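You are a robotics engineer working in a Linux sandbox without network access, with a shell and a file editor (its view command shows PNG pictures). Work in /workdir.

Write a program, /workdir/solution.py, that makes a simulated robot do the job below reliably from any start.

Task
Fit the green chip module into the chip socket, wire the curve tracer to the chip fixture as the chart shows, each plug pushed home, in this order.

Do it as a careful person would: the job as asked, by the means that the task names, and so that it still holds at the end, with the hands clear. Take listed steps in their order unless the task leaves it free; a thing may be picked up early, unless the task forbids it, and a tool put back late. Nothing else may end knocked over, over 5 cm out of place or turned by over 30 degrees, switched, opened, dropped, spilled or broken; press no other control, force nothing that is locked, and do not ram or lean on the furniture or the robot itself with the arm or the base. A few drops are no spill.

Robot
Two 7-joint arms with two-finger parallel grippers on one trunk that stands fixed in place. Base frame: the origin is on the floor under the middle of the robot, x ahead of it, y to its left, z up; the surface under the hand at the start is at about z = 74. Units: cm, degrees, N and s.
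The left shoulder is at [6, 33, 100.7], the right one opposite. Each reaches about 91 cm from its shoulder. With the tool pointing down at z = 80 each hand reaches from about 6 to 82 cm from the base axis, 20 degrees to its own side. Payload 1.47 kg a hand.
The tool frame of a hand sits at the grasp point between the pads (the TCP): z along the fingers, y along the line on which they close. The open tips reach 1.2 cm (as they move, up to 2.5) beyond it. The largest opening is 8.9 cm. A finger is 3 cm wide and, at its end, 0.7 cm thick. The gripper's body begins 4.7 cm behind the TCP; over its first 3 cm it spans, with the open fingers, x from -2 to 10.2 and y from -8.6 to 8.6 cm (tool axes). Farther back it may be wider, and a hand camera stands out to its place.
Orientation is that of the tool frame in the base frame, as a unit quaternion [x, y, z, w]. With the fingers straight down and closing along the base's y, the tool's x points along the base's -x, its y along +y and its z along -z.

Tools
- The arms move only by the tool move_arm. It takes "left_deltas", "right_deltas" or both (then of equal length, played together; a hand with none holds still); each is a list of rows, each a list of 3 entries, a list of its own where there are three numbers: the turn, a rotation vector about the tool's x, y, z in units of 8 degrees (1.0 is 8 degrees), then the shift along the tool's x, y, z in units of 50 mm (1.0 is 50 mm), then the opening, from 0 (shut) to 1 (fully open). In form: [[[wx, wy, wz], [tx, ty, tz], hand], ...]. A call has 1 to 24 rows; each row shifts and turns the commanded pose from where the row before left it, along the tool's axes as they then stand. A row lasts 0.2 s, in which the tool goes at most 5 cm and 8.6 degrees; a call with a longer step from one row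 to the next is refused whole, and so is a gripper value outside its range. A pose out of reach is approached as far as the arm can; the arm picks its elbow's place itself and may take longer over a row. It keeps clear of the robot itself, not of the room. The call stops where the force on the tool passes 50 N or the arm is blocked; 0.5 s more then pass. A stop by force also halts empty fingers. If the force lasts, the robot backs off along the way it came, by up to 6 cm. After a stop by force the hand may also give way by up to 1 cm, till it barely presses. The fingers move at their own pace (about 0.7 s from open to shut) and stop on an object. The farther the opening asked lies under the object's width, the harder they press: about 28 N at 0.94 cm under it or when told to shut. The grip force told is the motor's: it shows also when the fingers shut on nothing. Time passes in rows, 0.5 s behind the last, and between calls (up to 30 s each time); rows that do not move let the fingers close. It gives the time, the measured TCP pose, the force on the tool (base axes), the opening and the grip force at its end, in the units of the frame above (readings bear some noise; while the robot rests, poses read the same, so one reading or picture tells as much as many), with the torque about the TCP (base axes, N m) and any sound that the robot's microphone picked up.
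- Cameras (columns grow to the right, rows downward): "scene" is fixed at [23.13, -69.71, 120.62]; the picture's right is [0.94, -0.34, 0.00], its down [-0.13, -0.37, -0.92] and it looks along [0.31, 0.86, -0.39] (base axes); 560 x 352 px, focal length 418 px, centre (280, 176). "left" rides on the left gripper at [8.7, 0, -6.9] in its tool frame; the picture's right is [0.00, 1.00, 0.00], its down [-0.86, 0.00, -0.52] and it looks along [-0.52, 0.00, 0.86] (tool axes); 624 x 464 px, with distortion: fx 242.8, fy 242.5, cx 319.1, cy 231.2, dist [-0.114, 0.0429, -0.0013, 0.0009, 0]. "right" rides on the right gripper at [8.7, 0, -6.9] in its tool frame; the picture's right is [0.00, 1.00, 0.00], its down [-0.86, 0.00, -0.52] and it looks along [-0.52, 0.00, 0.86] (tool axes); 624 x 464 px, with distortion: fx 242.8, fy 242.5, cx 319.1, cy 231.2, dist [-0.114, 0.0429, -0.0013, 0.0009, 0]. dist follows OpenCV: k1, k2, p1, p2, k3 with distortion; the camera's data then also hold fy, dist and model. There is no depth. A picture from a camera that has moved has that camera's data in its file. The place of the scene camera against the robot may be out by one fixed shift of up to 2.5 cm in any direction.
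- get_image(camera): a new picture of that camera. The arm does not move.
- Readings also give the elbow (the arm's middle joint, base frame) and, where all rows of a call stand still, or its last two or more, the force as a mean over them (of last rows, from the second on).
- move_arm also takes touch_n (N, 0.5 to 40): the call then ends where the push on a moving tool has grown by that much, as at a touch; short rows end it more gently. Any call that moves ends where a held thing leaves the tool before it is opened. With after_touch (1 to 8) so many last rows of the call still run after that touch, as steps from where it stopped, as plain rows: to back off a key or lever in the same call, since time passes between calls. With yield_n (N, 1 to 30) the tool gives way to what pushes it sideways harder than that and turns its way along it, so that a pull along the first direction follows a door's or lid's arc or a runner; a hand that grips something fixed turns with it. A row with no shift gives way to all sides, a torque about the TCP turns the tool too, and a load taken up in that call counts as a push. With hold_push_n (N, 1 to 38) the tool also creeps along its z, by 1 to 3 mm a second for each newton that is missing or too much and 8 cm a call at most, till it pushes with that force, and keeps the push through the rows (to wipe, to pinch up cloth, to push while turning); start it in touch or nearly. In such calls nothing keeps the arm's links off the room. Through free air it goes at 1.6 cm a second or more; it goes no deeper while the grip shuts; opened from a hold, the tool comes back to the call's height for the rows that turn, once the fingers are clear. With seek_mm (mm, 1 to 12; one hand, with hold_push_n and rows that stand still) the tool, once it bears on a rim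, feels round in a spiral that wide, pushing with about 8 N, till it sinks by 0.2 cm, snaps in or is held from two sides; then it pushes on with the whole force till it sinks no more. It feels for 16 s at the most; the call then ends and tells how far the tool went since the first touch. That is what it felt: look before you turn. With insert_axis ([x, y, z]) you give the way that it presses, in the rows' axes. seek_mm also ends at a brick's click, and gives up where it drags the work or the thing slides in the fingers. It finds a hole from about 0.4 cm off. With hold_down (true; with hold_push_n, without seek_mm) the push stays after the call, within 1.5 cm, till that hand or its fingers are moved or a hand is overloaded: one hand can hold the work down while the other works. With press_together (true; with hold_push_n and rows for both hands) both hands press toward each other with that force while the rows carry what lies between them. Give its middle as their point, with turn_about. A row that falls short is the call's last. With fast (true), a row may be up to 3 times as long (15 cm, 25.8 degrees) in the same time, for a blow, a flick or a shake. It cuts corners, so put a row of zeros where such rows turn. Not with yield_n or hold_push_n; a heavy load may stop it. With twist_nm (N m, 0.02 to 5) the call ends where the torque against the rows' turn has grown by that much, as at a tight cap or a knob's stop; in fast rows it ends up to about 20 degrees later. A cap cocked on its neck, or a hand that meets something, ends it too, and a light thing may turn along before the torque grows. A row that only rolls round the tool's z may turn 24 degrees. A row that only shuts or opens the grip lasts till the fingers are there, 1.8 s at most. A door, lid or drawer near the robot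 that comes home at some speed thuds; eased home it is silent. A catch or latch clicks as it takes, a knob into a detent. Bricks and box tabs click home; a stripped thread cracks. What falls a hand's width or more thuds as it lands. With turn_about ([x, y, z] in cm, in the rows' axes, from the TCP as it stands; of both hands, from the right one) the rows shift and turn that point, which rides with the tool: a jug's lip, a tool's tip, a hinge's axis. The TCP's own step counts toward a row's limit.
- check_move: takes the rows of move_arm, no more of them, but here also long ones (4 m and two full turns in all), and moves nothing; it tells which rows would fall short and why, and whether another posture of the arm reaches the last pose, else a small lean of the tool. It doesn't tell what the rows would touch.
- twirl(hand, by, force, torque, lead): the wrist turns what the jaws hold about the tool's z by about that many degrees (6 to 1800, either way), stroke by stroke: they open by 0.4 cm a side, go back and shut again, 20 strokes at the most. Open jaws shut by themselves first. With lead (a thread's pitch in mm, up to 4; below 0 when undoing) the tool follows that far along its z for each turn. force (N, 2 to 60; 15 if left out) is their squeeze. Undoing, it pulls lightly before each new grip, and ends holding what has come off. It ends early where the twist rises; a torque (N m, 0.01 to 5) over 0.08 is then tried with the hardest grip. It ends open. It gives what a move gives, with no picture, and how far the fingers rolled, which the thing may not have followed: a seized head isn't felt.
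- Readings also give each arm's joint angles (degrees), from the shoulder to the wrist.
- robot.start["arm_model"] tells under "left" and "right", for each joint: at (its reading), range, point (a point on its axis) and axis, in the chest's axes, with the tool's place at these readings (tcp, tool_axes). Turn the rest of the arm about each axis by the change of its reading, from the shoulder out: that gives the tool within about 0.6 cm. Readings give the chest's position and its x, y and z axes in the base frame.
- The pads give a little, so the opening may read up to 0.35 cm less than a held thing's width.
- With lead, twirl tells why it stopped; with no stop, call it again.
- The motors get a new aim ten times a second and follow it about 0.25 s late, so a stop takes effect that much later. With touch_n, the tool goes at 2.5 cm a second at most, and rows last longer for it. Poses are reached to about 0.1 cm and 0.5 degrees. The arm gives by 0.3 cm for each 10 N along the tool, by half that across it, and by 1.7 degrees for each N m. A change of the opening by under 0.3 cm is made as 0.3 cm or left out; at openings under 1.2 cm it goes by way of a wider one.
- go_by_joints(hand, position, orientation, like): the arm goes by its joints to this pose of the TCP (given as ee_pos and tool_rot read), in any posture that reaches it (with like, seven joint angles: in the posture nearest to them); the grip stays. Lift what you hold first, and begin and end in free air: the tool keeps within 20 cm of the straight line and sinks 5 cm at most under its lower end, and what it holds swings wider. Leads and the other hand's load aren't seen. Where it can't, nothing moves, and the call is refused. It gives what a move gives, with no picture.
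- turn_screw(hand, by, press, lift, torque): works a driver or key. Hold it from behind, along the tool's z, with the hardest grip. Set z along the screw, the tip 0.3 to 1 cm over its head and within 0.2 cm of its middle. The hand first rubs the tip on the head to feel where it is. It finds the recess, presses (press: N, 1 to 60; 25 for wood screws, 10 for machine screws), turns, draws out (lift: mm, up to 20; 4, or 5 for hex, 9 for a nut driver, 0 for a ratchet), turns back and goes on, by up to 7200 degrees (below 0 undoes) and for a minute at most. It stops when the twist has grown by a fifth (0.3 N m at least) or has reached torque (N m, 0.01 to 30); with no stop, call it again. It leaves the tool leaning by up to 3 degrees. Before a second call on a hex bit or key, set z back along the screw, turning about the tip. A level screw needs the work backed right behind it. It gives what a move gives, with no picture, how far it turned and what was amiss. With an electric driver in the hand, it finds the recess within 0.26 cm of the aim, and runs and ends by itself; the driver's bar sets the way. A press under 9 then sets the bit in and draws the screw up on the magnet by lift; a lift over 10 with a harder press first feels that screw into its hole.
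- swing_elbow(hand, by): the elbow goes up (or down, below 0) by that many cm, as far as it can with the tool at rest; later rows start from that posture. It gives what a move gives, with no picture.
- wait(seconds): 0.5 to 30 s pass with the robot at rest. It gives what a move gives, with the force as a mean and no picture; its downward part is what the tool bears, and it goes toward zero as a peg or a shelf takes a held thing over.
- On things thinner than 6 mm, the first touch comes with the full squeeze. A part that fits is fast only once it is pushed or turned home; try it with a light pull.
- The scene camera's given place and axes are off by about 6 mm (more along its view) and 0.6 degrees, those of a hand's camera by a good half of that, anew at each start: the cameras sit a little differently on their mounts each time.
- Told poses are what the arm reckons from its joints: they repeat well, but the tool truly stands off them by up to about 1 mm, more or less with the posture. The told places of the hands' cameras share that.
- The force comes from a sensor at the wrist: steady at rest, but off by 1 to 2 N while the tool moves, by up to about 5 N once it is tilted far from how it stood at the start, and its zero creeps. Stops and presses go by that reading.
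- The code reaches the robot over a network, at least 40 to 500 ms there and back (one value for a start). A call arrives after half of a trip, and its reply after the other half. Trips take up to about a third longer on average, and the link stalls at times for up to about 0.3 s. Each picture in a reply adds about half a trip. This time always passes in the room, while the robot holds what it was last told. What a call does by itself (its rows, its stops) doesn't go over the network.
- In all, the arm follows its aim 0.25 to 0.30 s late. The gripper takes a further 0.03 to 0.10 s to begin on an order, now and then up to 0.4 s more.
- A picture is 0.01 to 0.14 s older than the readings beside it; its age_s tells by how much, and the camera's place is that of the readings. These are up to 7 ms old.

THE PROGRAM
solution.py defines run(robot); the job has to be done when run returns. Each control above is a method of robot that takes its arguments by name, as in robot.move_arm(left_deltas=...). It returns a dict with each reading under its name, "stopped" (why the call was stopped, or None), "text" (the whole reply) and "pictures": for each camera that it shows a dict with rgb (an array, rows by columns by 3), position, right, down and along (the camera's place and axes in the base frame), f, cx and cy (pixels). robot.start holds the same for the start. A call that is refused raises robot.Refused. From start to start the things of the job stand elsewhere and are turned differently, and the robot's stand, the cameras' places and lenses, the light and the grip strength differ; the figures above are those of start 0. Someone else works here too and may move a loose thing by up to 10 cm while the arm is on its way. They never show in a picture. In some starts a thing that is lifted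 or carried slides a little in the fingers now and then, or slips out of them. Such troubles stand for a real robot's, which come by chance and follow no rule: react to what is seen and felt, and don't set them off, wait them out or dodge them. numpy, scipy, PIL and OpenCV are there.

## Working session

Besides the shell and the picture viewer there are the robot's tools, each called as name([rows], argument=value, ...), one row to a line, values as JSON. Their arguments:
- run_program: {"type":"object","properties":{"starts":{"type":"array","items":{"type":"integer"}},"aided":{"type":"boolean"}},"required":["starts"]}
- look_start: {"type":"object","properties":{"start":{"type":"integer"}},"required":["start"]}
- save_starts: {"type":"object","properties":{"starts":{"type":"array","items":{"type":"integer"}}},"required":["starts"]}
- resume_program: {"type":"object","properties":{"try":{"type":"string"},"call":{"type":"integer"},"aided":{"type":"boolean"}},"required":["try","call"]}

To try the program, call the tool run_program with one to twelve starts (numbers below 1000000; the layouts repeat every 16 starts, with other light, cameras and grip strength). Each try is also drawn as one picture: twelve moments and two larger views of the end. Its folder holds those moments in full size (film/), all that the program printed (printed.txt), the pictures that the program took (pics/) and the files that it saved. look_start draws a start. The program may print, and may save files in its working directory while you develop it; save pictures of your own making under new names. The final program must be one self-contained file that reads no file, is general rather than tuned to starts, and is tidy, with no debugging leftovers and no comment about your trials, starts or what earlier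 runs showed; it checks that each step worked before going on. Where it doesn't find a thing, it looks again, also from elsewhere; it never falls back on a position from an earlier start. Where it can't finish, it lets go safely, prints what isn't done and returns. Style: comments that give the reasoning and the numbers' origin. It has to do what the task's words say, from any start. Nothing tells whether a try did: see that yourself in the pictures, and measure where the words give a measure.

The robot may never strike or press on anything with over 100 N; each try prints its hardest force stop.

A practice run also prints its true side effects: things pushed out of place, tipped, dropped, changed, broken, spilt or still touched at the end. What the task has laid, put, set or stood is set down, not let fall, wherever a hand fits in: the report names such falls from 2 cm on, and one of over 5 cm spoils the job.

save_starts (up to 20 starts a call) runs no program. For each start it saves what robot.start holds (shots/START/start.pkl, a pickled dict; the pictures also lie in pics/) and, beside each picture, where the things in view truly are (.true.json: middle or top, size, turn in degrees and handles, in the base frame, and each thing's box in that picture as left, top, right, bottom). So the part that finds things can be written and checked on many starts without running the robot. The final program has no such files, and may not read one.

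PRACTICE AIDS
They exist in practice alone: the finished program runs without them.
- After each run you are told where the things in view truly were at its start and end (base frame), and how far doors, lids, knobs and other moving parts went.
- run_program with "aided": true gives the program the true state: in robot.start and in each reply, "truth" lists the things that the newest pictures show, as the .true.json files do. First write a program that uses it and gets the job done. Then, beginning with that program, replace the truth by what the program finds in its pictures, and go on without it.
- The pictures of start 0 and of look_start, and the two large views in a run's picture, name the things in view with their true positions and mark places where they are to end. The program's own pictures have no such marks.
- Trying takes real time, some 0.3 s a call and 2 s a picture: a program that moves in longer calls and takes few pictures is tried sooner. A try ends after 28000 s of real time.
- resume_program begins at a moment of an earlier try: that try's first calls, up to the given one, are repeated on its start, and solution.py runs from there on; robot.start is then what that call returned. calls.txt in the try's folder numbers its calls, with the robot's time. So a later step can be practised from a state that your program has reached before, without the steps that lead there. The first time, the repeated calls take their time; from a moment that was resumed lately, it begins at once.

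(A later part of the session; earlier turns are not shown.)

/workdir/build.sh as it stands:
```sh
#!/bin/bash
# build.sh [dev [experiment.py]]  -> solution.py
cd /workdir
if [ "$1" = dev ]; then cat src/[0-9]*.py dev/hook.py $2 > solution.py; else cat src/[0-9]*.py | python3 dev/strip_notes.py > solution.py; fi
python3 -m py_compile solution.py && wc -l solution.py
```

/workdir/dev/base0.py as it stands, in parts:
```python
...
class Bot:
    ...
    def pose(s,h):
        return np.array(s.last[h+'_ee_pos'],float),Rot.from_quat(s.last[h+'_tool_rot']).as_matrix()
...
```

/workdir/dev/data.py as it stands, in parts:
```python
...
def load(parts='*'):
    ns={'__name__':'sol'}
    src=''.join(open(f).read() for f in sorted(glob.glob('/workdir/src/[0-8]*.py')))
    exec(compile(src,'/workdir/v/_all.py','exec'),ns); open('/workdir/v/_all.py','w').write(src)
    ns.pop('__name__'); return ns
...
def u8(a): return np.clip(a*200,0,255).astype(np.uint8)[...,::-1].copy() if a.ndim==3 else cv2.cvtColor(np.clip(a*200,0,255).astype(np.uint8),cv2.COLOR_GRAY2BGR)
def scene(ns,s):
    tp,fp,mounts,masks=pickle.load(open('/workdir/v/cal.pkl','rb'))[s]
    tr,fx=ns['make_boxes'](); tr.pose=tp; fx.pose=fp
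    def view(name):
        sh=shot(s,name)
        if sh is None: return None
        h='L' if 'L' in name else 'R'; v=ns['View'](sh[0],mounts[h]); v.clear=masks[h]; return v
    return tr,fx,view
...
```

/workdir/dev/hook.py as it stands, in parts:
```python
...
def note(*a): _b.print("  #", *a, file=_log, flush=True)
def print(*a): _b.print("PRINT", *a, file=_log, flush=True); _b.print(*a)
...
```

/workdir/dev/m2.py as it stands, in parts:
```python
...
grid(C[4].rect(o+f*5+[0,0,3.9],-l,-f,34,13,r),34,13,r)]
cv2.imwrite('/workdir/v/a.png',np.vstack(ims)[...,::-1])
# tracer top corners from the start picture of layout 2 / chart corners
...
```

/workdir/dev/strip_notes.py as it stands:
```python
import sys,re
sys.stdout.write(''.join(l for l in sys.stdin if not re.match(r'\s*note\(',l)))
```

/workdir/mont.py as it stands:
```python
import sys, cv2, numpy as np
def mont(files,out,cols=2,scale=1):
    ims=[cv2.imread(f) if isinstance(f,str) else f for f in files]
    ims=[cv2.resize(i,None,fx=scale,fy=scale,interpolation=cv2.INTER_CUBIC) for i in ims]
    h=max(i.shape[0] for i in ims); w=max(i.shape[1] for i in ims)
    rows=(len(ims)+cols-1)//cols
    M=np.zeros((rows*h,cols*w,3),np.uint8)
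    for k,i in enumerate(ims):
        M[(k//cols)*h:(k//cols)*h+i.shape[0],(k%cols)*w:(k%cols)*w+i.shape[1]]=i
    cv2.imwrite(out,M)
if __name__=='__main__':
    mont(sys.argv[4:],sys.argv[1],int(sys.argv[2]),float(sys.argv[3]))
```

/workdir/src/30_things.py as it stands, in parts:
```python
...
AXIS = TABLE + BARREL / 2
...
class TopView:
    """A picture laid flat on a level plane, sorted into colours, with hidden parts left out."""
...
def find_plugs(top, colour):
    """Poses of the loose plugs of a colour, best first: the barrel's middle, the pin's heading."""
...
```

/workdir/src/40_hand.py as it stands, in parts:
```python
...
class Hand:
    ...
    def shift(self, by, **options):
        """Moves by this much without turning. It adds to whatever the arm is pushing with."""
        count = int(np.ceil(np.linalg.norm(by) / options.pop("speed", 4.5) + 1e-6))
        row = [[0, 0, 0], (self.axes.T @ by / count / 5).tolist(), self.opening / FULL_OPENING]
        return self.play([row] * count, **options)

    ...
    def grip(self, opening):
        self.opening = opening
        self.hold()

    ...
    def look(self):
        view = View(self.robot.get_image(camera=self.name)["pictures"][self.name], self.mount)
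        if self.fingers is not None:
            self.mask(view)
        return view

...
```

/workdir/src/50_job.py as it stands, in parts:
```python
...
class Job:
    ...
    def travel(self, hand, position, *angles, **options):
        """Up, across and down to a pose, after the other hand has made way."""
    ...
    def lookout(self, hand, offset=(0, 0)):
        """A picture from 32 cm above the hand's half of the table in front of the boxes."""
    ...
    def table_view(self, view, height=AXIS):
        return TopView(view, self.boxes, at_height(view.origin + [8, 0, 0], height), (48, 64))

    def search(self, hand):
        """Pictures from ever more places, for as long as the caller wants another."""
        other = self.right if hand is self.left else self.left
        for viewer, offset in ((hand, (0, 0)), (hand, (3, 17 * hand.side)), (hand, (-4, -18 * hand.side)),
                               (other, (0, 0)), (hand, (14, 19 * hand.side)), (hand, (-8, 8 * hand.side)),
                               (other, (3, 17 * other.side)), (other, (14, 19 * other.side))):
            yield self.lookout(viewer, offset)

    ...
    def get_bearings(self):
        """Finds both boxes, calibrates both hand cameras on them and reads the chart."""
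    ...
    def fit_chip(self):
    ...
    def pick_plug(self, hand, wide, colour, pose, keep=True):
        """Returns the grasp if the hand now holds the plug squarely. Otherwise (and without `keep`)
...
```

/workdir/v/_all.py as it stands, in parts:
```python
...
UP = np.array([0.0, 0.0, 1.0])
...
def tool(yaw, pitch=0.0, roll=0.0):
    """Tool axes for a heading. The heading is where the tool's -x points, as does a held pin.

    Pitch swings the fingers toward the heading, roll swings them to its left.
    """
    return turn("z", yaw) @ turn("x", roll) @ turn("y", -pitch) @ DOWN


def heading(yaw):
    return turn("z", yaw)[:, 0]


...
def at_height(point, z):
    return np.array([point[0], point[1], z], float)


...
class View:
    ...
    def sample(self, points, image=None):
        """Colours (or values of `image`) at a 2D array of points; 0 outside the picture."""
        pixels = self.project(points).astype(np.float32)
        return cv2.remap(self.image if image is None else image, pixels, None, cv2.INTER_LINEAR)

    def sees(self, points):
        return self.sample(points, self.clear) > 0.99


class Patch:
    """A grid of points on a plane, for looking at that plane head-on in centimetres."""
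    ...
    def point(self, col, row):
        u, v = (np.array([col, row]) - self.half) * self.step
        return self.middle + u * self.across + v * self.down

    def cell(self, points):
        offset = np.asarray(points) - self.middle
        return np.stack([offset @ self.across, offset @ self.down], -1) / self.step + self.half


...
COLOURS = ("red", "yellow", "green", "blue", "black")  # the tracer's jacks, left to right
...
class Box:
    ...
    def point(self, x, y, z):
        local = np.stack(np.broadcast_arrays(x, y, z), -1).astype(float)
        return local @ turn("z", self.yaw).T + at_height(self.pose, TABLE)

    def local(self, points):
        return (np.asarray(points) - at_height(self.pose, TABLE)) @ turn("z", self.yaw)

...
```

```bash
cd /workdir; ./pv 11 36 47 57 65 68 71 74; ./lg 011 36 364 440 | cut -c1-200
```

```text
274 PIC 65 left lookout/search
275 [515/1268] L travel/hover/pick_plug 13  [57.1, 24.36, 86.96] F [-0.4, 0.1, 0.2] w 2.21 j7 -62.9  
276 PIC 66 left hover/pick_plug
  # black wide [57.16 24.43 85.  ] near [([57.32, 24.52, 85.5 ])]
  # grasp {'cost': (1.7232096052169799), 'position': ([57.22, 23.13, 76.83]), 'angles': ((85.5), 0, 0), 'opening': 1.8, 'square': False, 'along': 1.4}
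277 [517/1274] L travel/take/pick_plug 3  [57.21, 23.19, 79.14] F [-1.2, -0.9, 1.3] w 1.79 j7 -55.6  
278 [518/1279] L take/pick_plug 1  [57.33, 23.01, 78.35] F [0.7, -1.5, 4.1] w 1.84 j7 -54.7  
279 [518/1285] L take/pick_plug 1 {'touch': 4} [57.61, 22.91, 77.39] F [2.1, -2.5, 13.5] w 1.89 j7 -53.6  
280 [522/1293] L travel/lookout/search 16  [54.24, 26.67, 98.78] F [-0.6, -0.3, 0.1] w 1.79 j7 -144.4  
281 PIC 67 left lookout/search
282 [526/1297] L travel/hover/pick_plug 12  [57.41, 22.94, 86.94] F [-0.9, -0.4, 0.5] w 2.21 j7 -64.4  
283 PIC 68 left hover/pick_plug
  # black wide [57.47 22.99 81.  ] near [([57.81, 23.24, 80.  ])]
  # grasp {'cost': (1.5600000476837157), 'position': ([57.34, 21.9 , 76.76]), 'angles': ((80.0), 0, -6), 'opening': 2.2, 'square': False, 'along': 1.4}
284 [527/1302] L travel/take/pick_plug 3  [57.33, 21.92, 78.92] F [-1.0, -0.6, 0.9] w 2.21 j7 -56.2  
285 [528/1308] L take/pick_plug 1  [57.37, 21.91, 78.08] F [-1.3, -0.7, 0.4] w 2.21 j7 -55.3  
286 [529/1313] L take/pick_plug 1 {'touch': 4} [57.35, 21.83, 76.74] F [-0.9, -0.8, 0.1] w 2.21 j7 -53.9  
287 [530/1318] L grip/take/pick_plug 1  [57.36, 21.91, 76.76] F [-1.3, -0.6, -0.2] w 1.24 j7 -54.1  
  # took [57.34 21.9  76.76] ((80.0), 0, -6) short -0.02 width 1.24
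288 [537/1379] L set_down/pick_plug 4 {'touch_n': 6.0} [50.34, 23.33, 85.09] F [-0.6, -0.7, 0.1] w 1.24 j7 -58.1  
289 [540/1411] L set_down/pick_plug 2 {'touch_n': 6.0} [50.3, 23.29, 77.92] F [-0.3, -1.5, 2.3] w 1.24 j7 -49.4  
290 [541/1419] L set_down/pick_plug 1 {'touch': 3} [50.36, 23.3, 76.8] F [-2.1, -0.4, 7.4] w 1.24 j7 -47.9  
291 [543/1428] L grip/set_down/pick_plug 1  [50.35, 23.28, 76.87] F [-0.7, -0.6, 0.6] w 2.16 j7 -48.0  
292 [547/1434] L travel/lookout/search 16  [54.3, 26.46, 99.24] F [-0.7, 0.1, 0.1] w 2.16 j7 -144.4  
293 PIC 69 left lookout/search
294 [548/1435] L travel/lookout/search 4  [57.26, 43.29, 99.55] F [-0.8, -0.8, -0.2] w 2.16 j7 -162.1  
295 PIC 70 left lookout/search
296 [552/1438] L travel/hover/pick_plug 13  [50.48, 26.64, 86.92] F [-0.6, 0.2, 0.1] w 2.16 j7 -63.4  
297 PIC 71 left hover/pick_plug
  # black wide [50.39 26.55 88.5 ] near [([50.79, 26.07, 82.  ])]
  # grasp {'cost': (1.9892034530639648), 'position': ([50.71, 25.48, 76.83]), 'angles': ((82.0), 0, 0), 'opening': 2.2, 'square': False, 'along': 0.6}
298 [554/1441] L travel/take/pick_plug 3  [50.74, 25.39, 79.04] F [-0.6, -0.4, 0.2] w 2.16 j7 -59.1  
299 [554/1443] L take/pick_plug 1  [50.63, 25.49, 78.18] F [-0.6, -0.3, 0.2] w 2.16 j7 -58.2  
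300 [555/1447] L take/pick_plug 1 {'touch': 4} [50.75, 25.41, 76.87] F [-0.7, -0.1, 0.1] w 2.16 j7 -57.2  
301 [561/1466] L grip/take/pick_plug 1  [50.76, 25.48, 76.8] F [-0.8, 0.0, -0.1] w 1.31 j7 -57.2  
  # took [50.71 25.48 76.83] ((82.0), 0, 0) short 0.04 width 1.31
302 [565/1492] L set_down/pick_plug 4 {'touch_n': 6.0} [50.61, 25.59, 85.02] F [2.4, -0.6, -2.3] w 1.31 j7 -65.9 STOP 
303 [566/1502] L set_down/pick_plug 2 {'touch_n': 6.0} [50.52, 25.5, 82.98] F [-1.0, -0.2, -0.3] w 1.29 j7 -63.5 STOP stopped in row 1 (left hand): the held thing left the tool; the commanded pose is 
304 [568/1508] L set_down/pick_plug 2 {'touch': 3} [50.53, 25.48, 76.65] F [-0.5, 0.0, 3.3] w 1.31 j7 -56.1  
305 [568/1512] L grip/set_down/pick_plug 1  [50.5, 25.48, 76.66] F [-1.0, -0.4, 0.1] w 2.21 j7 -56.0  
306 [572/1516] L travel/lookout/search 15  [54.34, 26.34, 99.57] F [-0.6, -0.4, -0.3] w 2.21 j7 -143.3  
307 PIC 72 left lookout/search
308 [574/1518] L travel/lookout/search 4  [57.22, 43.46, 99.52] F [-0.8, -0.7, 0.1] w 2.21 j7 -161.3  
309 PIC 73 left lookout/search
310 [577/1521] L travel/hover/pick_plug 13  [51.04, 27.11, 86.94] F [-0.8, 0.0, 0.6] w 2.21 j7 -62.3  
311 PIC 74 left hover/pick_plug
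  # black wide [51.03 27.05 88.  ] near [([51.24, 26.65, 86.  ])]
  # grasp {'cost': (2.0295040607452393), 'position': ([51.2 , 26.05, 76.83]), 'angles': ((86.0), 0, 0), 'opening': 2.2, 'square': False, 'along': 0.6}
312 [579/1524] L travel/take/pick_plug 3  [51.14, 25.96, 79.13] F [-0.7, 0.0, -0.2] w 2.21 j7 -55.6  
313 [580/1527] L take/pick_plug 1  [51.21, 26.02, 78.1] F [-0.4, -0.1, 0.1] w 2.21 j7 -54.6  
314 [580/1531] L take/pick_plug 1 {'touch': 4} [51.16, 26.11, 76.79] F [-0.7, -0.1, 0.4] w 2.21 j7 -53.2  
315 [583/1544] L grip/take/pick_plug 1  [51.49, 25.95, 77.62] F [-0.8, -1.1, 15.0] w 0.28 j7 -53.6  
  # took [51.2  26.05 76.83] ((86.0), 0, 0) short -0.04 width 0.28
316 [585/1553] L grip/take/pick_plug 1  [51.52, 26.0, 77.71] F [-0.8, 0.1, 0.6] w 2.16 j7 -53.7  
317 [588/1557] L travel/lookout/search 16  [54.23, 26.39, 98.61] F [-0.9, -0.5, -0.2] w 2.16 j7 -141.3  
318 PIC 75 left lookout/search
319 [592/1560] L travel/hover/pick_plug 14  [52.86, 25.94, 86.96] F [-0.6, 0.0, 0.3] w 2.16 j7 -55.4  
320 PIC 76 left hover/pick_plug
  # black wide [52.86 25.87 93.  ] near [([52.97, 27.57, 91.  ])]
  # grasp {'cost': (1.6079212427139282), 'position': ([52.98, 26.97, 76.83]), 'angles': ((91.0), 0, 0), 'opening': 2.2, 'square': False, 'along': 0.6}
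321 [594/1564] L travel/take/pick_plug 3  [52.96, 27.03, 78.99] F [-0.9, 0.1, 0.6] w 2.16 j7 -51.8  
322 [594/1568] L take/pick_plug 1  [53.05, 26.89, 78.19] F [0.0, -0.3, 0.7] w 2.16 j7 -50.9  
323 [595/1571] L take/pick_plug 1 {'touch': 4} [53.22, 26.93, 77.44] F [0.4, 0.1, 12.2] w 2.28 j7 -49.8  
324 [599/1577] L travel/lookout/search 16  [54.07, 26.55, 98.86] F [-0.7, -0.2, -0.2] w 2.16 j7 -141.7  
325 PIC 77 left lookout/search
326 [603/1580] L travel/hover/pick_plug 13  [52.95, 26.97, 87.07] F [-0.9, 0.1, 0.0] w 2.16 j7 -60.7  
327 PIC 78 left hover/pick_plug
  # black wide [52.92 27.03 89.  ] near [([53.07, 26.99, 91.  ])]
  # grasp {'cost': (1.5987283325195312), 'position': ([53.09, 25.59, 76.83]), 'angles': ((91.0), 0, 0), 'opening': 2.2, 'square': False, 'along': 1.4}
328 [604/1583] L travel/take/pick_plug 3  [53.19, 25.58, 79.03] F [-0.4, 0.1, 0.0] w 2.16 j7 -50.3  
329 [605/1585] L take/pick_plug 1  [53.06, 25.57, 78.12] F [-0.5, -0.2, 0.1] w 2.16 j7 -49.4  
330 [606/1587] L take/pick_plug 1 {'touch': 4} [53.09, 25.63, 76.77] F [-1.0, -0.1, 0.3] w 2.16 j7 -48.1  
331 [612/1614] L grip/take/pick_plug 1  [53.07, 25.63, 76.82] F [-1.0, -0.2, 1.0] w 1.31 j7 -48.1  
  # took [53.09 25.59 76.83] ((91.0), 0, 0) short -0.06 width 1.31
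332 [616/1641] L set_down/pick_plug 4 {'touch_n': 6.0} [52.5, 25.62, 85.04] F [0.9, -1.5, -1.5] w 1.31 j7 -55.6 STOP 
333 [617/1648] L set_down/pick_plug 2 {'touch_n': 6.0} [52.42, 25.66, 83.63] F [-0.6, -1.0, -0.6] w 1.31 j7 -54.2 STOP stopped in row 1 (left hand): the held thing left the tool; the commanded pose is
334 [618/1656] L set_down/pick_plug 2 {'touch': 3} [52.45, 25.59, 76.83] F [-1.6, -0.8, 3.2] w 1.31 j7 -47.3  
```

View /workdir/v/p.png

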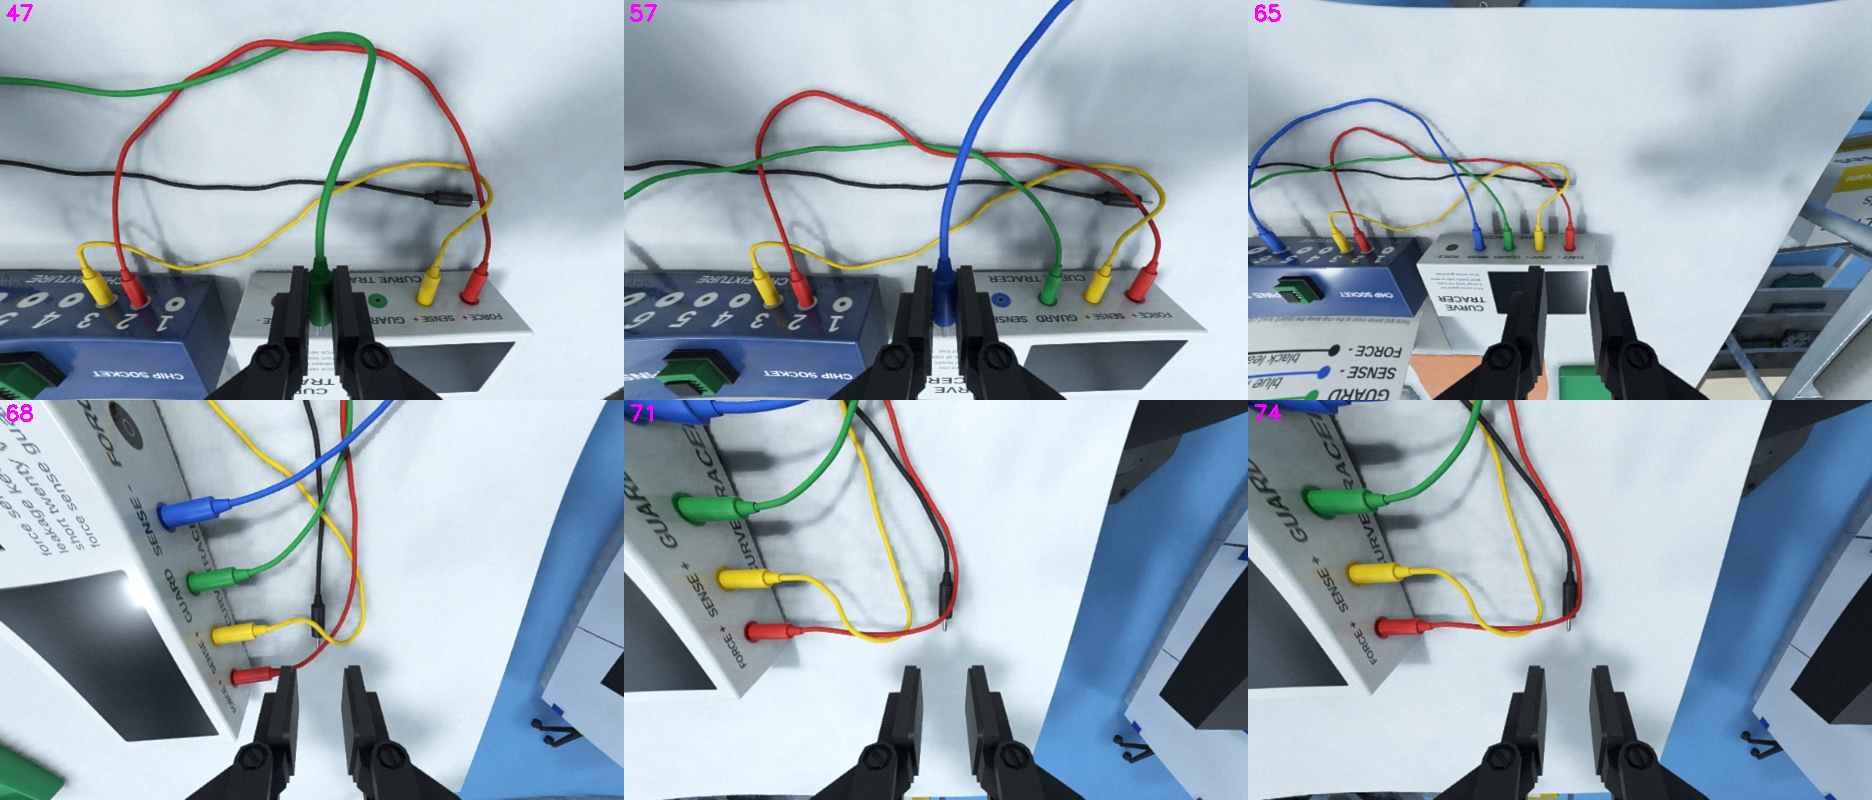

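```bash
cd /workdir; cat > dev/t_layout.py <<'E'
from data import *
ns=load(); globals().update(ns)
ims=[]
for s in range(16,32):
    tr,fx,view=scene(ns,s)
    p=Patch(tr.point(-8,-18,0.3),heading(-90),heading(180),100,44,0.16)
    vs=[view('lookL'),view('lookR')]
    a=[v.sample(p.points) for v in vs]; m=[v.sees(p.points) for v in vs]
    left=(p.u<-3)
    im=np.where(((left&m[0])|~m[1])[...,None],a[0],a[1]); im=u8(im)
    for b in (tr,fx):
        c=p.cell(b.point([0,b.depth,b.depth,0],np.array([-1,-1,1,1])*b.length/2,0)); cv2.polylines(im,[np.int32(c)],True,(255,0,255),1)
    cv2.putText(im,str(s-16),(5,20),0,0.7,(255,0,255),2); ims.append(im)
    out=[]
    for col in COLOURS:
        P=[]
        for v in vs:
            for q in find_plugs(TopView(v,(tr,fx),at_height(v.origin+[8,0,0],AXIS),(48,64)),col):
                if all(np.hypot(*(q-o)[:2])>3 for o in P): P.append(q)
        P.sort(key=lambda q:-q[1])
        out.append(col[:3]+' '+' '.join('(%3.0f,%3.0f)'%tuple(tr.local(at_height(q,0))[:2]) for q in P))
    print(s-16,'T %.0f %.0f F %.0f %.0f |'%(*tr.pose[:2],*tr.local(at_height(fx.pose,0))[:2]),' | '.join(out))
cv2.imwrite('/workdir/v/a.png',np.vstack([np.hstack(ims[i:i+3] if i<15 else ims[15:]+[ims[0]*0]*2) for i in range(0,16,3)]))
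E
cd dev; python3 t_layout.py
```

```text
0 T 60 28 F -2 -29 | red (-21, 20) (-17,-33) | yel ( -5, 13) ( -5,-40) | gre ( -2, 20) ( -7,-32) | blu (-24,  6) (-24,-47) | bla ( -8,  8) ( -9,-45)
1 T 55 18 F -1 -28 | red (-20, 13) (-24,-41) | yel ( -8, 21) ( -3,-32) | gre (-13,  5) (-17,-48) | blu (-20, 21) (-15,-32) | bla ( -9,  0) ( -2,-53)
2 T 60 29 F 0 -31 | red (-24, 12) (-17,-41) | yel ( -3,  1) (  1,-52) | gre (-15,  9) (-14,-44) | blu (-13, 22) (-16,-31) | bla ( -8,  9) ( -9,-45)
3 T 60 14 F -2 -28 | red (-12, 20) ( -8, -5) ( -7,-33) | yel ( -4, -1) (  3,-54) | gre (-15,  2) ( -6,-50) | blu (-23, 20) (-21,-34) | bla ( -9, 11) (-12,-42)
4 T 65 18 F 0 -30 | red (-16, -1) (-16,-54) | yel ( -6, 14) ( -4,-39) | gre (-14, 11) (-15,-42) | blu (-22, 19) (-22,-34) | bla ( -8,  6) (-11,-47)
5 T 55 34 F -2 -31 | red (-19,  8) (-24,-45) | yel ( -1, 19) ( -6,-34) | gre (-13,  1) ( -6,-51) | blu (-12, 21) (-22,-32) | bla ( -9, 10) (-14,-43)
6 T 60 29 F -2 -29 | red (-17,  8) (-22,-45) | yel (-11,  9) ( -6,-42) | gre (-20, 18) (-14,-35) | blu (-23,  0) (-24,-53) | bla ( -8,  3) ( -9,-50)
7 T 60 23 F -1 -30 | red (-22, 17) (-19,-37) | yel ( -3,  8) ( -9,-45) | gre (-15,  7) (-15,-46) | blu (-23,  8) (-22,-45) | bla ( -9, 16) ( -9,-38)
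8 T 65 19 F -2 -30 | red (-21, 22) (-19,-31) | yel ( -6,  8) ( -6,-46) | gre (-19, 12) (-14,-42) | blu (-10, 21) (-18,-32) | bla (-11,  3) (-11,-51)
9 T 55 18 F -2 -31 | red (-10, 18) (-20,-34) | yel ( -4, 11) ( -5,-42) | gre (-17, 13) (-15,-41) | blu (-22, 11) (-21,-42) | bla (-11,  7) ( -9,-47)
10 T 65 28 F -1 -30 | red (-18, 21) (-19,-32) | yel ( -8, 17) ( -6,-36) | gre (-15,  8) (-18,-45) | blu (-21, 10) (-23,-43) | bla (-10, -1) (  1,-52)
11 T 65 19 F -1 -30 | red (-18, 16) (-16,-38) | yel ( -0, 23) ( -5,-30) | gre (-15, 23) (-13,-31) | blu (-21,  7) (-22,-46) | bla (-11,  7) ( -9,-47)
12 T 50 29 F -1 -30 | red (-18,  7) (-24,-46) | yel ( -6, 11) (-13,-42) | gre ( -9,  1) (-10,-52) | blu (-19, 24) (-21,-28) | bla (-18, 15) ( -9,-37)
13 T 60 28 F -2 -30 | red (-19, 10) (-17,-43) | yel ( -1, 20) ( -6,-34) | gre (-14,  7) (-22,-45) | blu (-17, 21) (-24,-32) | bla ( -8, 16) (-10,-37)
14 T 60 34 F -2 -29 | red (-20,  4) (-19,-49) | yel ( -3,  4) (  6,-49) | gre (-12,  1) ( -5,-52) | blu (-13, 24) (-23,-29) | bla (-13, 15) (-12,-39)
15 T 66 33 F -1 -29 | red (-12,  1) ( -9,-52) | yel (-11, 13) ( -6,-40) | gre (-15,  8) (-18,-45) | blu (-21,  8) (-24,-45) | bla ( -8,  2) ( -3,-51)
```

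View /workdir/v/a.png

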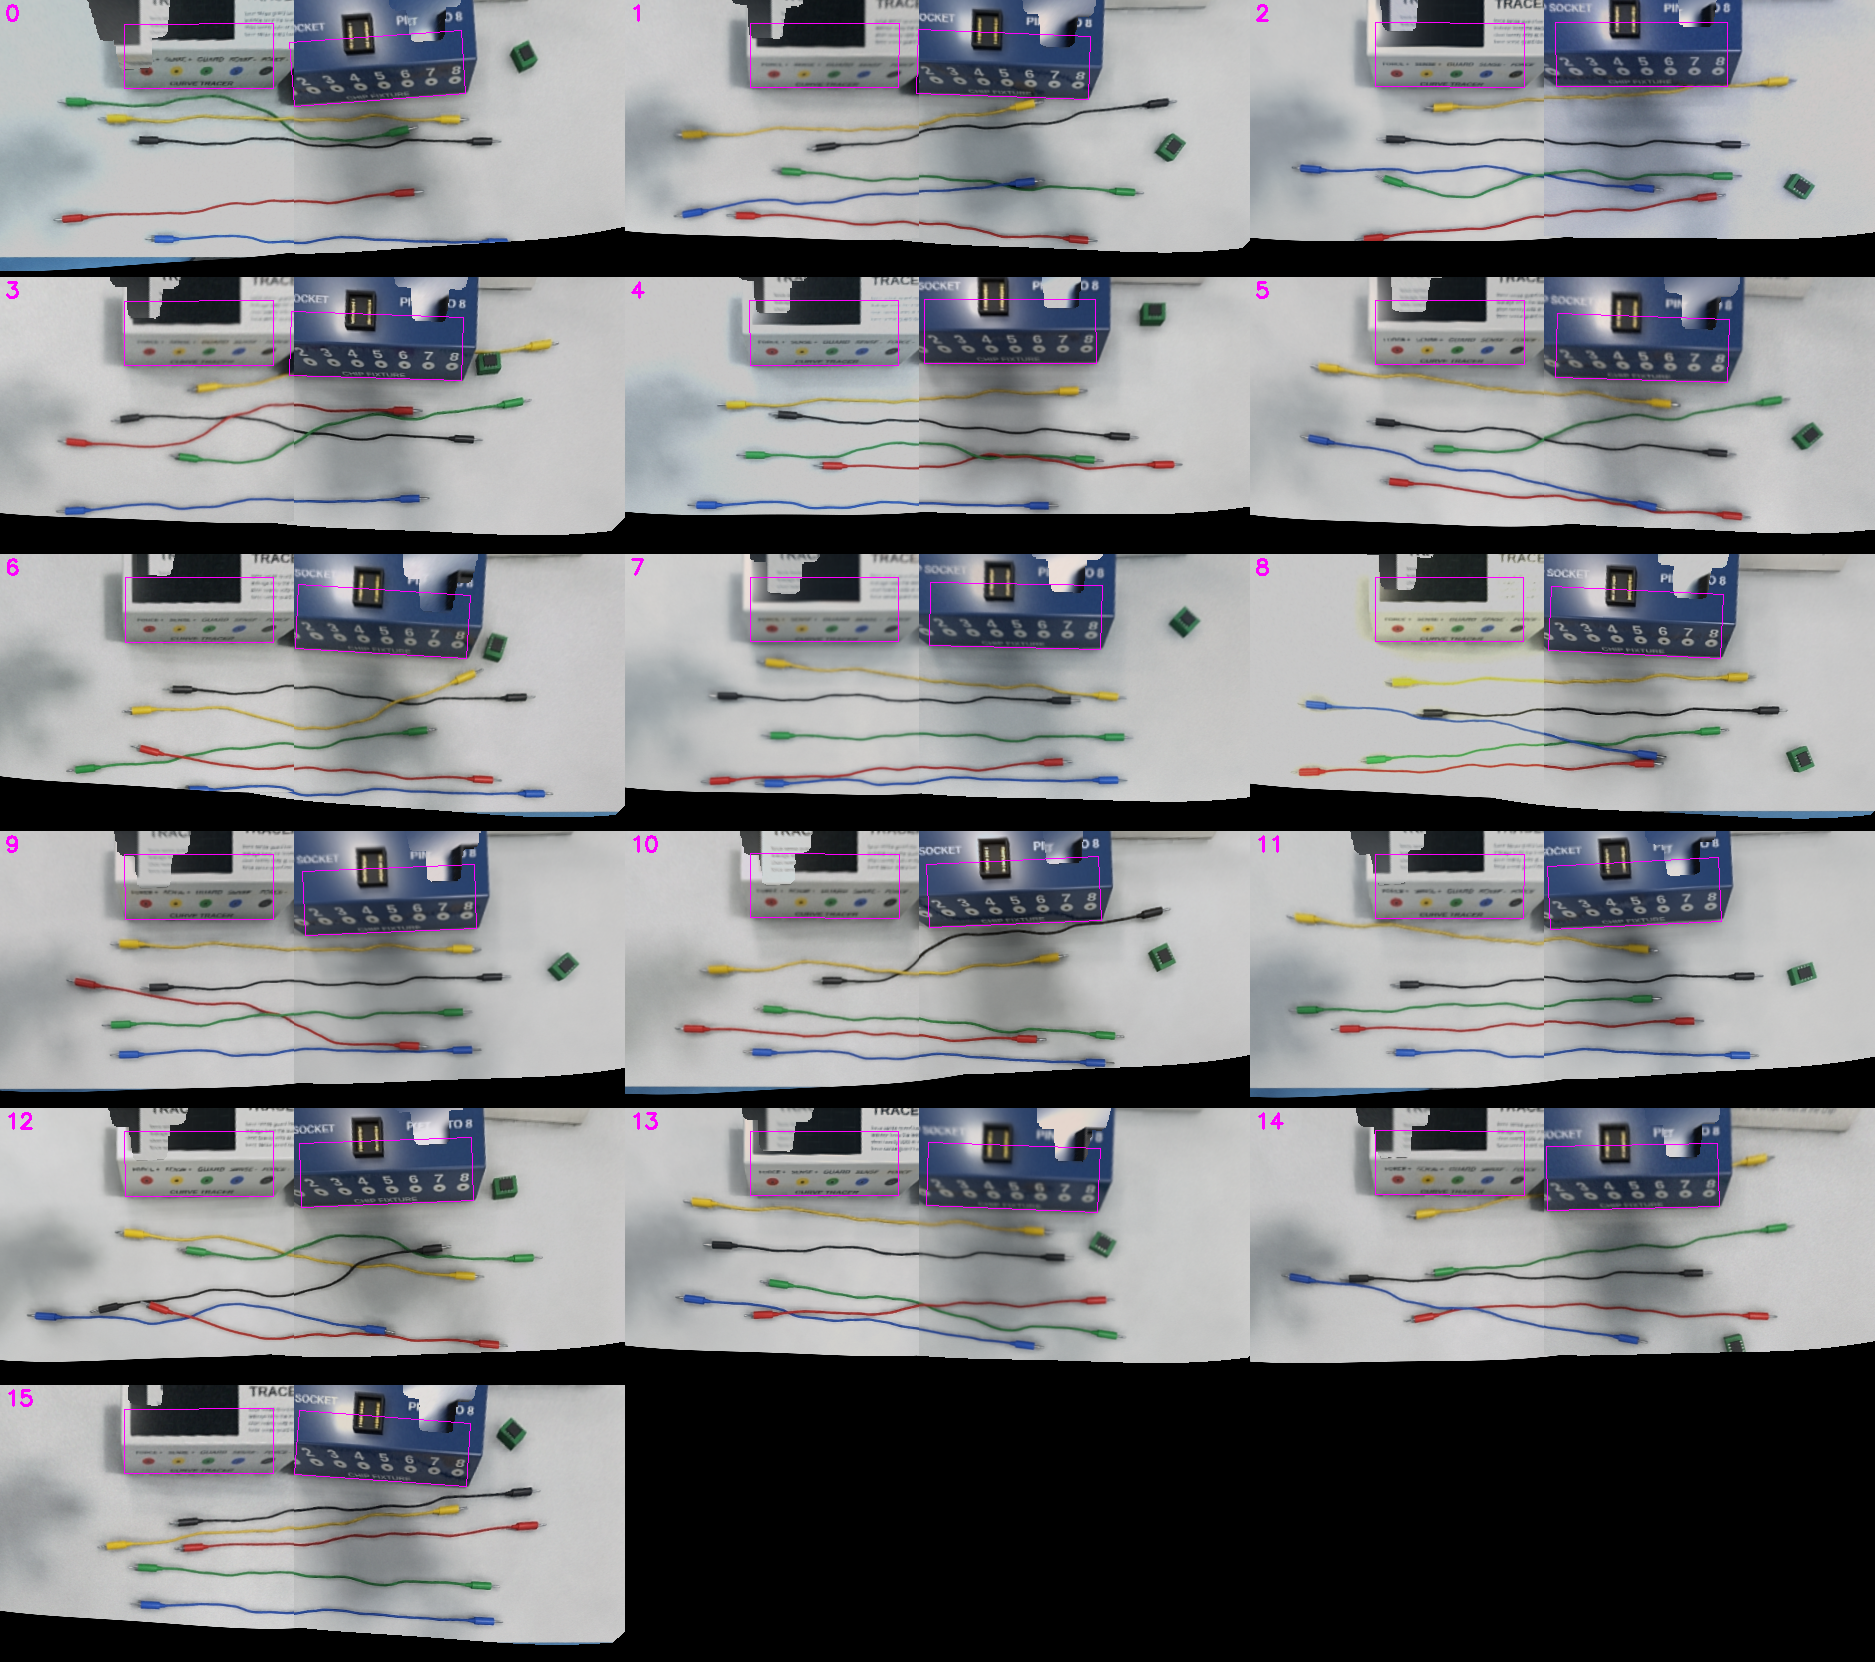

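```bash
cd /workdir; for d in runs/009_* runs/010_* runs/011_*; do echo $d $(tail -1 $d/calls.txt | cut -c1-60) $(stat -c %y $d/printed.txt | cut -c12-19) $(ls -l --time-style=full-iso $d | awk '{print $7}' | sort | sed -n '2p;$p' | cut -c1-8); done; nproc; cat runs/011_start36/printed.txt | tail; ls runs/011_start36 | grep -v pkl
```

```text
runs/009_start16 34 49.9 s move_arm 11:17:31 00:00:00 11:18:25
runs/009_start17 34 43.5 s move_arm 11:17:34 00:00:00 11:18:24
runs/009_start18 34 42.8 s move_arm 11:17:09 00:00:00 11:18:03
runs/009_start19 34 42.3 s move_arm 11:17:06 00:00:00 11:18:01
runs/009_start20 34 40.9 s move_arm 11:17:08 00:00:00 11:18:03
runs/009_start21 34 47.6 s move_arm 11:17:32 00:00:00 11:18:25
runs/009_start22 34 54.9 s move_arm 11:17:09 00:00:00 11:18:11
runs/009_start23 34 45.8 s move_arm 11:17:33 00:00:00 11:18:25
runs/010_start24 47 75.7 s get_image 11:19:44 00:00:00 11:21:01
runs/010_start25 47 54.0 s get_image 11:19:45 00:00:00 11:20:48
runs/010_start26 47 74.8 s get_image 11:19:16 00:00:00 11:20:39
runs/010_start27 47 64.1 s get_image 11:19:14 00:00:00 11:20:29
runs/010_start28 47 61.2 s get_image 11:19:44 00:00:00 11:20:52
runs/010_start29 47 65.0 s get_image 11:19:16 00:00:00 11:20:30
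runs/010_start30 47 59.2 s get_image 11:19:15 00:00:00 11:20:28
runs/010_start31 34 41.1 s move_arm 11:19:43 00:00:00 11:20:35
runs/011_start32 294 633.5 s move_arm 11:58:28 00:00:00 11:58:57
runs/011_start36 410 780.8 s get_image 12:11:33 00:00:00 12:11:54
2
Chart: red to jack 2, yellow to jack 3, green to jack 8, blue to jack 6, black to jack 5
Done.
calls.txt
film
film.png
log.txt
pics
printed.txt
solution.py
```

```bash
cd /workdir; cat > dev/kin.py <<'E'
from data import *
from scipy.spatial.transform import Rotation as R
from scipy.optimize import least_squares
d=pickle.load(open(glob.glob('/workdir/shots/*/start.pkl')[0],'rb')); M=d['arm_model']
def fk(h,q):
    m=M[h]; Rm=np.eye(3); t=np.zeros(3)
    for i in range(7):
        a=np.array(m['axis'][i]); p=np.array(m['point'][i]); r=R.from_rotvec(a/np.linalg.norm(a)*np.radians(q[i]-m['at'][i])).as_matrix()
        t=t+Rm@(p-r@p); Rm=Rm@r
        if i==2: el=Rm@np.array(m['point'][3])+t
    return Rm@m['tcp']+t+[0,0,100.7],Rm@np.array(m['tool_axes']).T,el+[0,0,100.7]
def ik(h,pos,axes,q0,j=2,val=None):
    def e(q):
        p,a,_=fk(h,q); r=np.r_[p-pos,R.from_matrix(a.T@axes).as_rotvec()*20]
        return np.r_[r,(q-q0)*1e-3] if val is None else np.r_[r,(q[j]-val)*0.3]
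    f=least_squares(e,q0); return f.x,np.abs(f.fun[:6]).max()
if __name__=='__main__':
    ns=load(); tool=ns['tool']
    E=np.array(ns['EASY_POSTURE'])
    for pos,yaw in (([48,-9,99.5],0),([51,12.6,86.5],0),([54,17,80],0),([61,17,80],0),([45,6,77],-90),([40,-30,77],-90)):
        print(pos,yaw); q=E.copy()
        for v in (0,-15,-30,-45,-60,-75,-90,-105):
            q,err=ik('right',np.array(pos),tool(yaw),q,2,v); print('  ',q.round(0),'%.2f'%err,fk('right',q)[2].round(0))
E
cd dev; python3 kin.py
```

```text
[48, -9, 99.5] 0
   [  30.    2.    0.  110.    0.   68. -150.] 0.00 [ 11. -30. 130.]
   [  45.    2.  -15.  110.    0.   68. -151.] 0.00 [ 11. -30. 130.]
   [  59.    2.  -30.  110.    1.   68. -151.] 0.00 [ 11. -30. 130.]
   [  74.    2.  -45.  110.    2.   68. -152.] 0.00 [ 11. -29. 130.]
   [  88.    3.  -60.  110.    3.   68. -153.] 0.00 [ 11. -29. 130.]
   [ 102.    6.  -75.  110.    6.   68. -155.] 0.00 [ 10. -28. 130.]
   [ 110.   21.  -90.  109.   23.   72. -167.] 0.00 [  7. -21. 128.]
   [ 102.   58. -105.  106.   55.   94. -189.] 0.00 [  6.  -8. 117.]
[51, 12.6, 86.5] 0
   [  45.   39.   -0.   79.   -0.   62. -135.] 0.00 [ 22. -17. 120.]
   [  56.   40.  -15.   78.   11.   63. -141.] 0.00 [ 20. -15. 120.]
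   [  66.   43.  -30.   78.   22.   65. -147.] 0.00 [ 18. -13. 119.]
   [  75.   48.  -45.   77.   34.   69. -153.] 0.00 [ 16. -11. 118.]
   [  82.   56.  -60.   76.   48.   75. -158.] 0.00 [ 14.  -8. 115.]
   [  86.   66.  -75.   75.   62.   83. -163.] 0.00 [ 13.  -6. 112.]
   [  88.   77.  -90.   74.   77.   94. -166.] 0.00 [ 12.  -5. 107.]
   [  86.   89. -105.   73.   93.  105. -167.] 0.00 [ 13.  -4. 103.]
[54, 17, 80] 0
   [  46.   57.    0.   58.   -0.   65. -134.] 0.00 [ 25. -13. 112.]
   [  54.   58.  -15.   58.   14.   66. -140.] 0.00 [ 23. -11. 112.]
   [  62.   61.  -30.   57.   28.   68. -145.] 0.00 [ 22. -10. 111.]
   [  68.   65.  -45.   56.   42.   72. -150.] 0.00 [ 20.  -8. 110.]
   [  72.   71.  -60.   55.   57.   78. -154.] 0.00 [ 19.  -7. 108.]
   [  75.   78.  -75.   54.   72.   85. -157.] 0.00 [ 18.  -6. 105.]
   [  76.   86.  -90.   54.   87.   92. -158.] 0.00 [ 18.  -6. 103.]
   [  75.   93. -105.   54.  102.  100. -157.] 0.00 [ 19.  -6. 100.]
[61, 17, 80] 0
   [  42.   77.   -0.   23.   -0.   78. -138.] 0.71 [ 28. -13. 102.]
   [  45.   77.  -15.   23.   15.   78. -141.] 0.71 [ 28. -13. 102.]
   [  48.   78.  -30.   22.   30.   79. -143.] 0.73 [ 28. -13. 102.]
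   [  50.   80.  -45.   22.   45.   82. -145.] 0.74 [ 28. -13. 102.]
   [  51.   82.  -60.   21.   60.   84. -147.] 0.75 [ 28. -13. 102.]
   [  52.   85.  -75.   21.   75.   87. -148.] 0.76 [ 28. -13. 102.]
   [  52.   87.  -90.   21.   89.   90. -148.] 0.76 [ 28. -13. 102.]
   [  52.   89. -105.   21.  104.   93. -148.] 0.76 [ 28. -13. 102.]
[45, 6, 77] -90
   [ 45.  31.   0. 109.  -0.  40. -45.] 0.00 [ 20. -19. 123.]
   [ 59.  32. -15. 109.  12.  41. -53.] 0.00 [ 17. -17. 123.]
   [ 72.  36. -30. 108.  25.  43. -62.] 0.00 [ 15. -14. 122.]
   [ 85.  42. -45. 107.  39.  48. -70.] 0.00 [ 12. -11. 120.]
   [ 95.  52. -60. 105.  55.  57. -79.] 0.00 [  8.  -8. 116.]
   [103.  68. -75. 104.  71.  71. -85.] 0.00 [  5.  -5. 110.]
   [105.  88. -90. 103.  88.  90. -88.] 0.00 [  3.  -3. 102.]
   [ 102.  108. -105.  103.  105.  108.  -86.] 0.00 [ 5. -4. 93.]
[40, -30, 77] -90
   [  5.   1.  -0. 155.   0.  24. -85.] 0.00 [ 12. -33. 130.]
   [ 20.   1. -15. 155.   1.  24. -85.] 0.00 [ 12. -32. 130.]
   [ 35.   1. -30. 155.   1.  24. -86.] 0.00 [ 12. -32. 130.]
   [ 50.   1. -45. 155.   2.  24. -86.] 0.00 [ 12. -32. 130.]
   [ 66.   2. -60. 155.   4.  24. -88.] 0.00 [ 12. -32. 130.]
   [ 82.   3. -75. 155.   8.  24. -91.] 0.00 [ 11. -31. 130.]
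   [ 95.   0. -90. 156.   0.  24. -85.] 0.21 [ 11. -33. 130.]
   [ 108.   -4. -105.  155.   -8.   24.  -79.] 0.00 [ 12. -34. 130.]
```

```bash
cd /workdir; cat > dev/e_trap.py <<'E'
def experiment(robot):
    job = Job(robot); job.get_bearings(); job.phantoms = []
    R, L, F = job.right, job.left, job.fixture
    job.fit_chip()
    def low():
        R.opening = 2.2
        job.travel(R, F.point(3, -13.75 - 13, 11), F.yaw + 80, 55); R.look()
    job.lookout(R)
    rows = R.rows([(F.point(-4, 12, 6), 0), (F.point(10, 45, 6), 0)], 15)
    r = robot._r.check_move(right_deltas=rows); note(r.keys(), r["text"])
    r = robot._r.check_move(right_deltas=rows[:1]); note(r.keys(), r["text"])
    best = None
    for view in job.search(R):
        wide = job.table_view(view)
        P = [(F.local(at_height(p, 0))[0], c, p) for c in ("yellow", "black") for p in find_plugs(wide, c) if F.local(at_height(p, 0))[1] < -14]
        if P and max(P)[0] > -1: break
    _, colour, pose = max(P); note(colour, F.local(at_height(pose, 0)))
    for _ in range(3):
        g = job.pick_plug(R, wide, colour, pose)
        if g is not None: break
        wide = job.table_view(job.lookout(R, (3, -17))); pose = min(find_plugs(wide, colour), key=lambda p: p[1])
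    job.travel(L, F.point(-16, 18, 16), -40, 40); L.look()
    R.shift(0.6 * UP)
    for i in range(14):
        l = F.local(R.position)
        step = -2.5 * heading(F.yaw) if l[0] > -19 else 2.5 * heading(F.yaw - 90)
        ok = R.shift(step, touch_n=14)
        note(F.local(R.position), R.force, ok)
        if i % 3 == 2: L.look()
        if not ok: break
    L.look()
    R.shift(-0.6 * UP); R.grip(2.2)
    job.lookout(R, (0, -5)); job.lookout(L)
    R.look()
    job.travel(R, F.point(-15, -10, 8), F.yaw + 20, 60); R.look()
E
./build.sh dev dev/e_trap.py; (top -b -d 20 -n 30 | grep -A6 "PID" > v/top.txt &) 
```

```text
1257 solution.py
```

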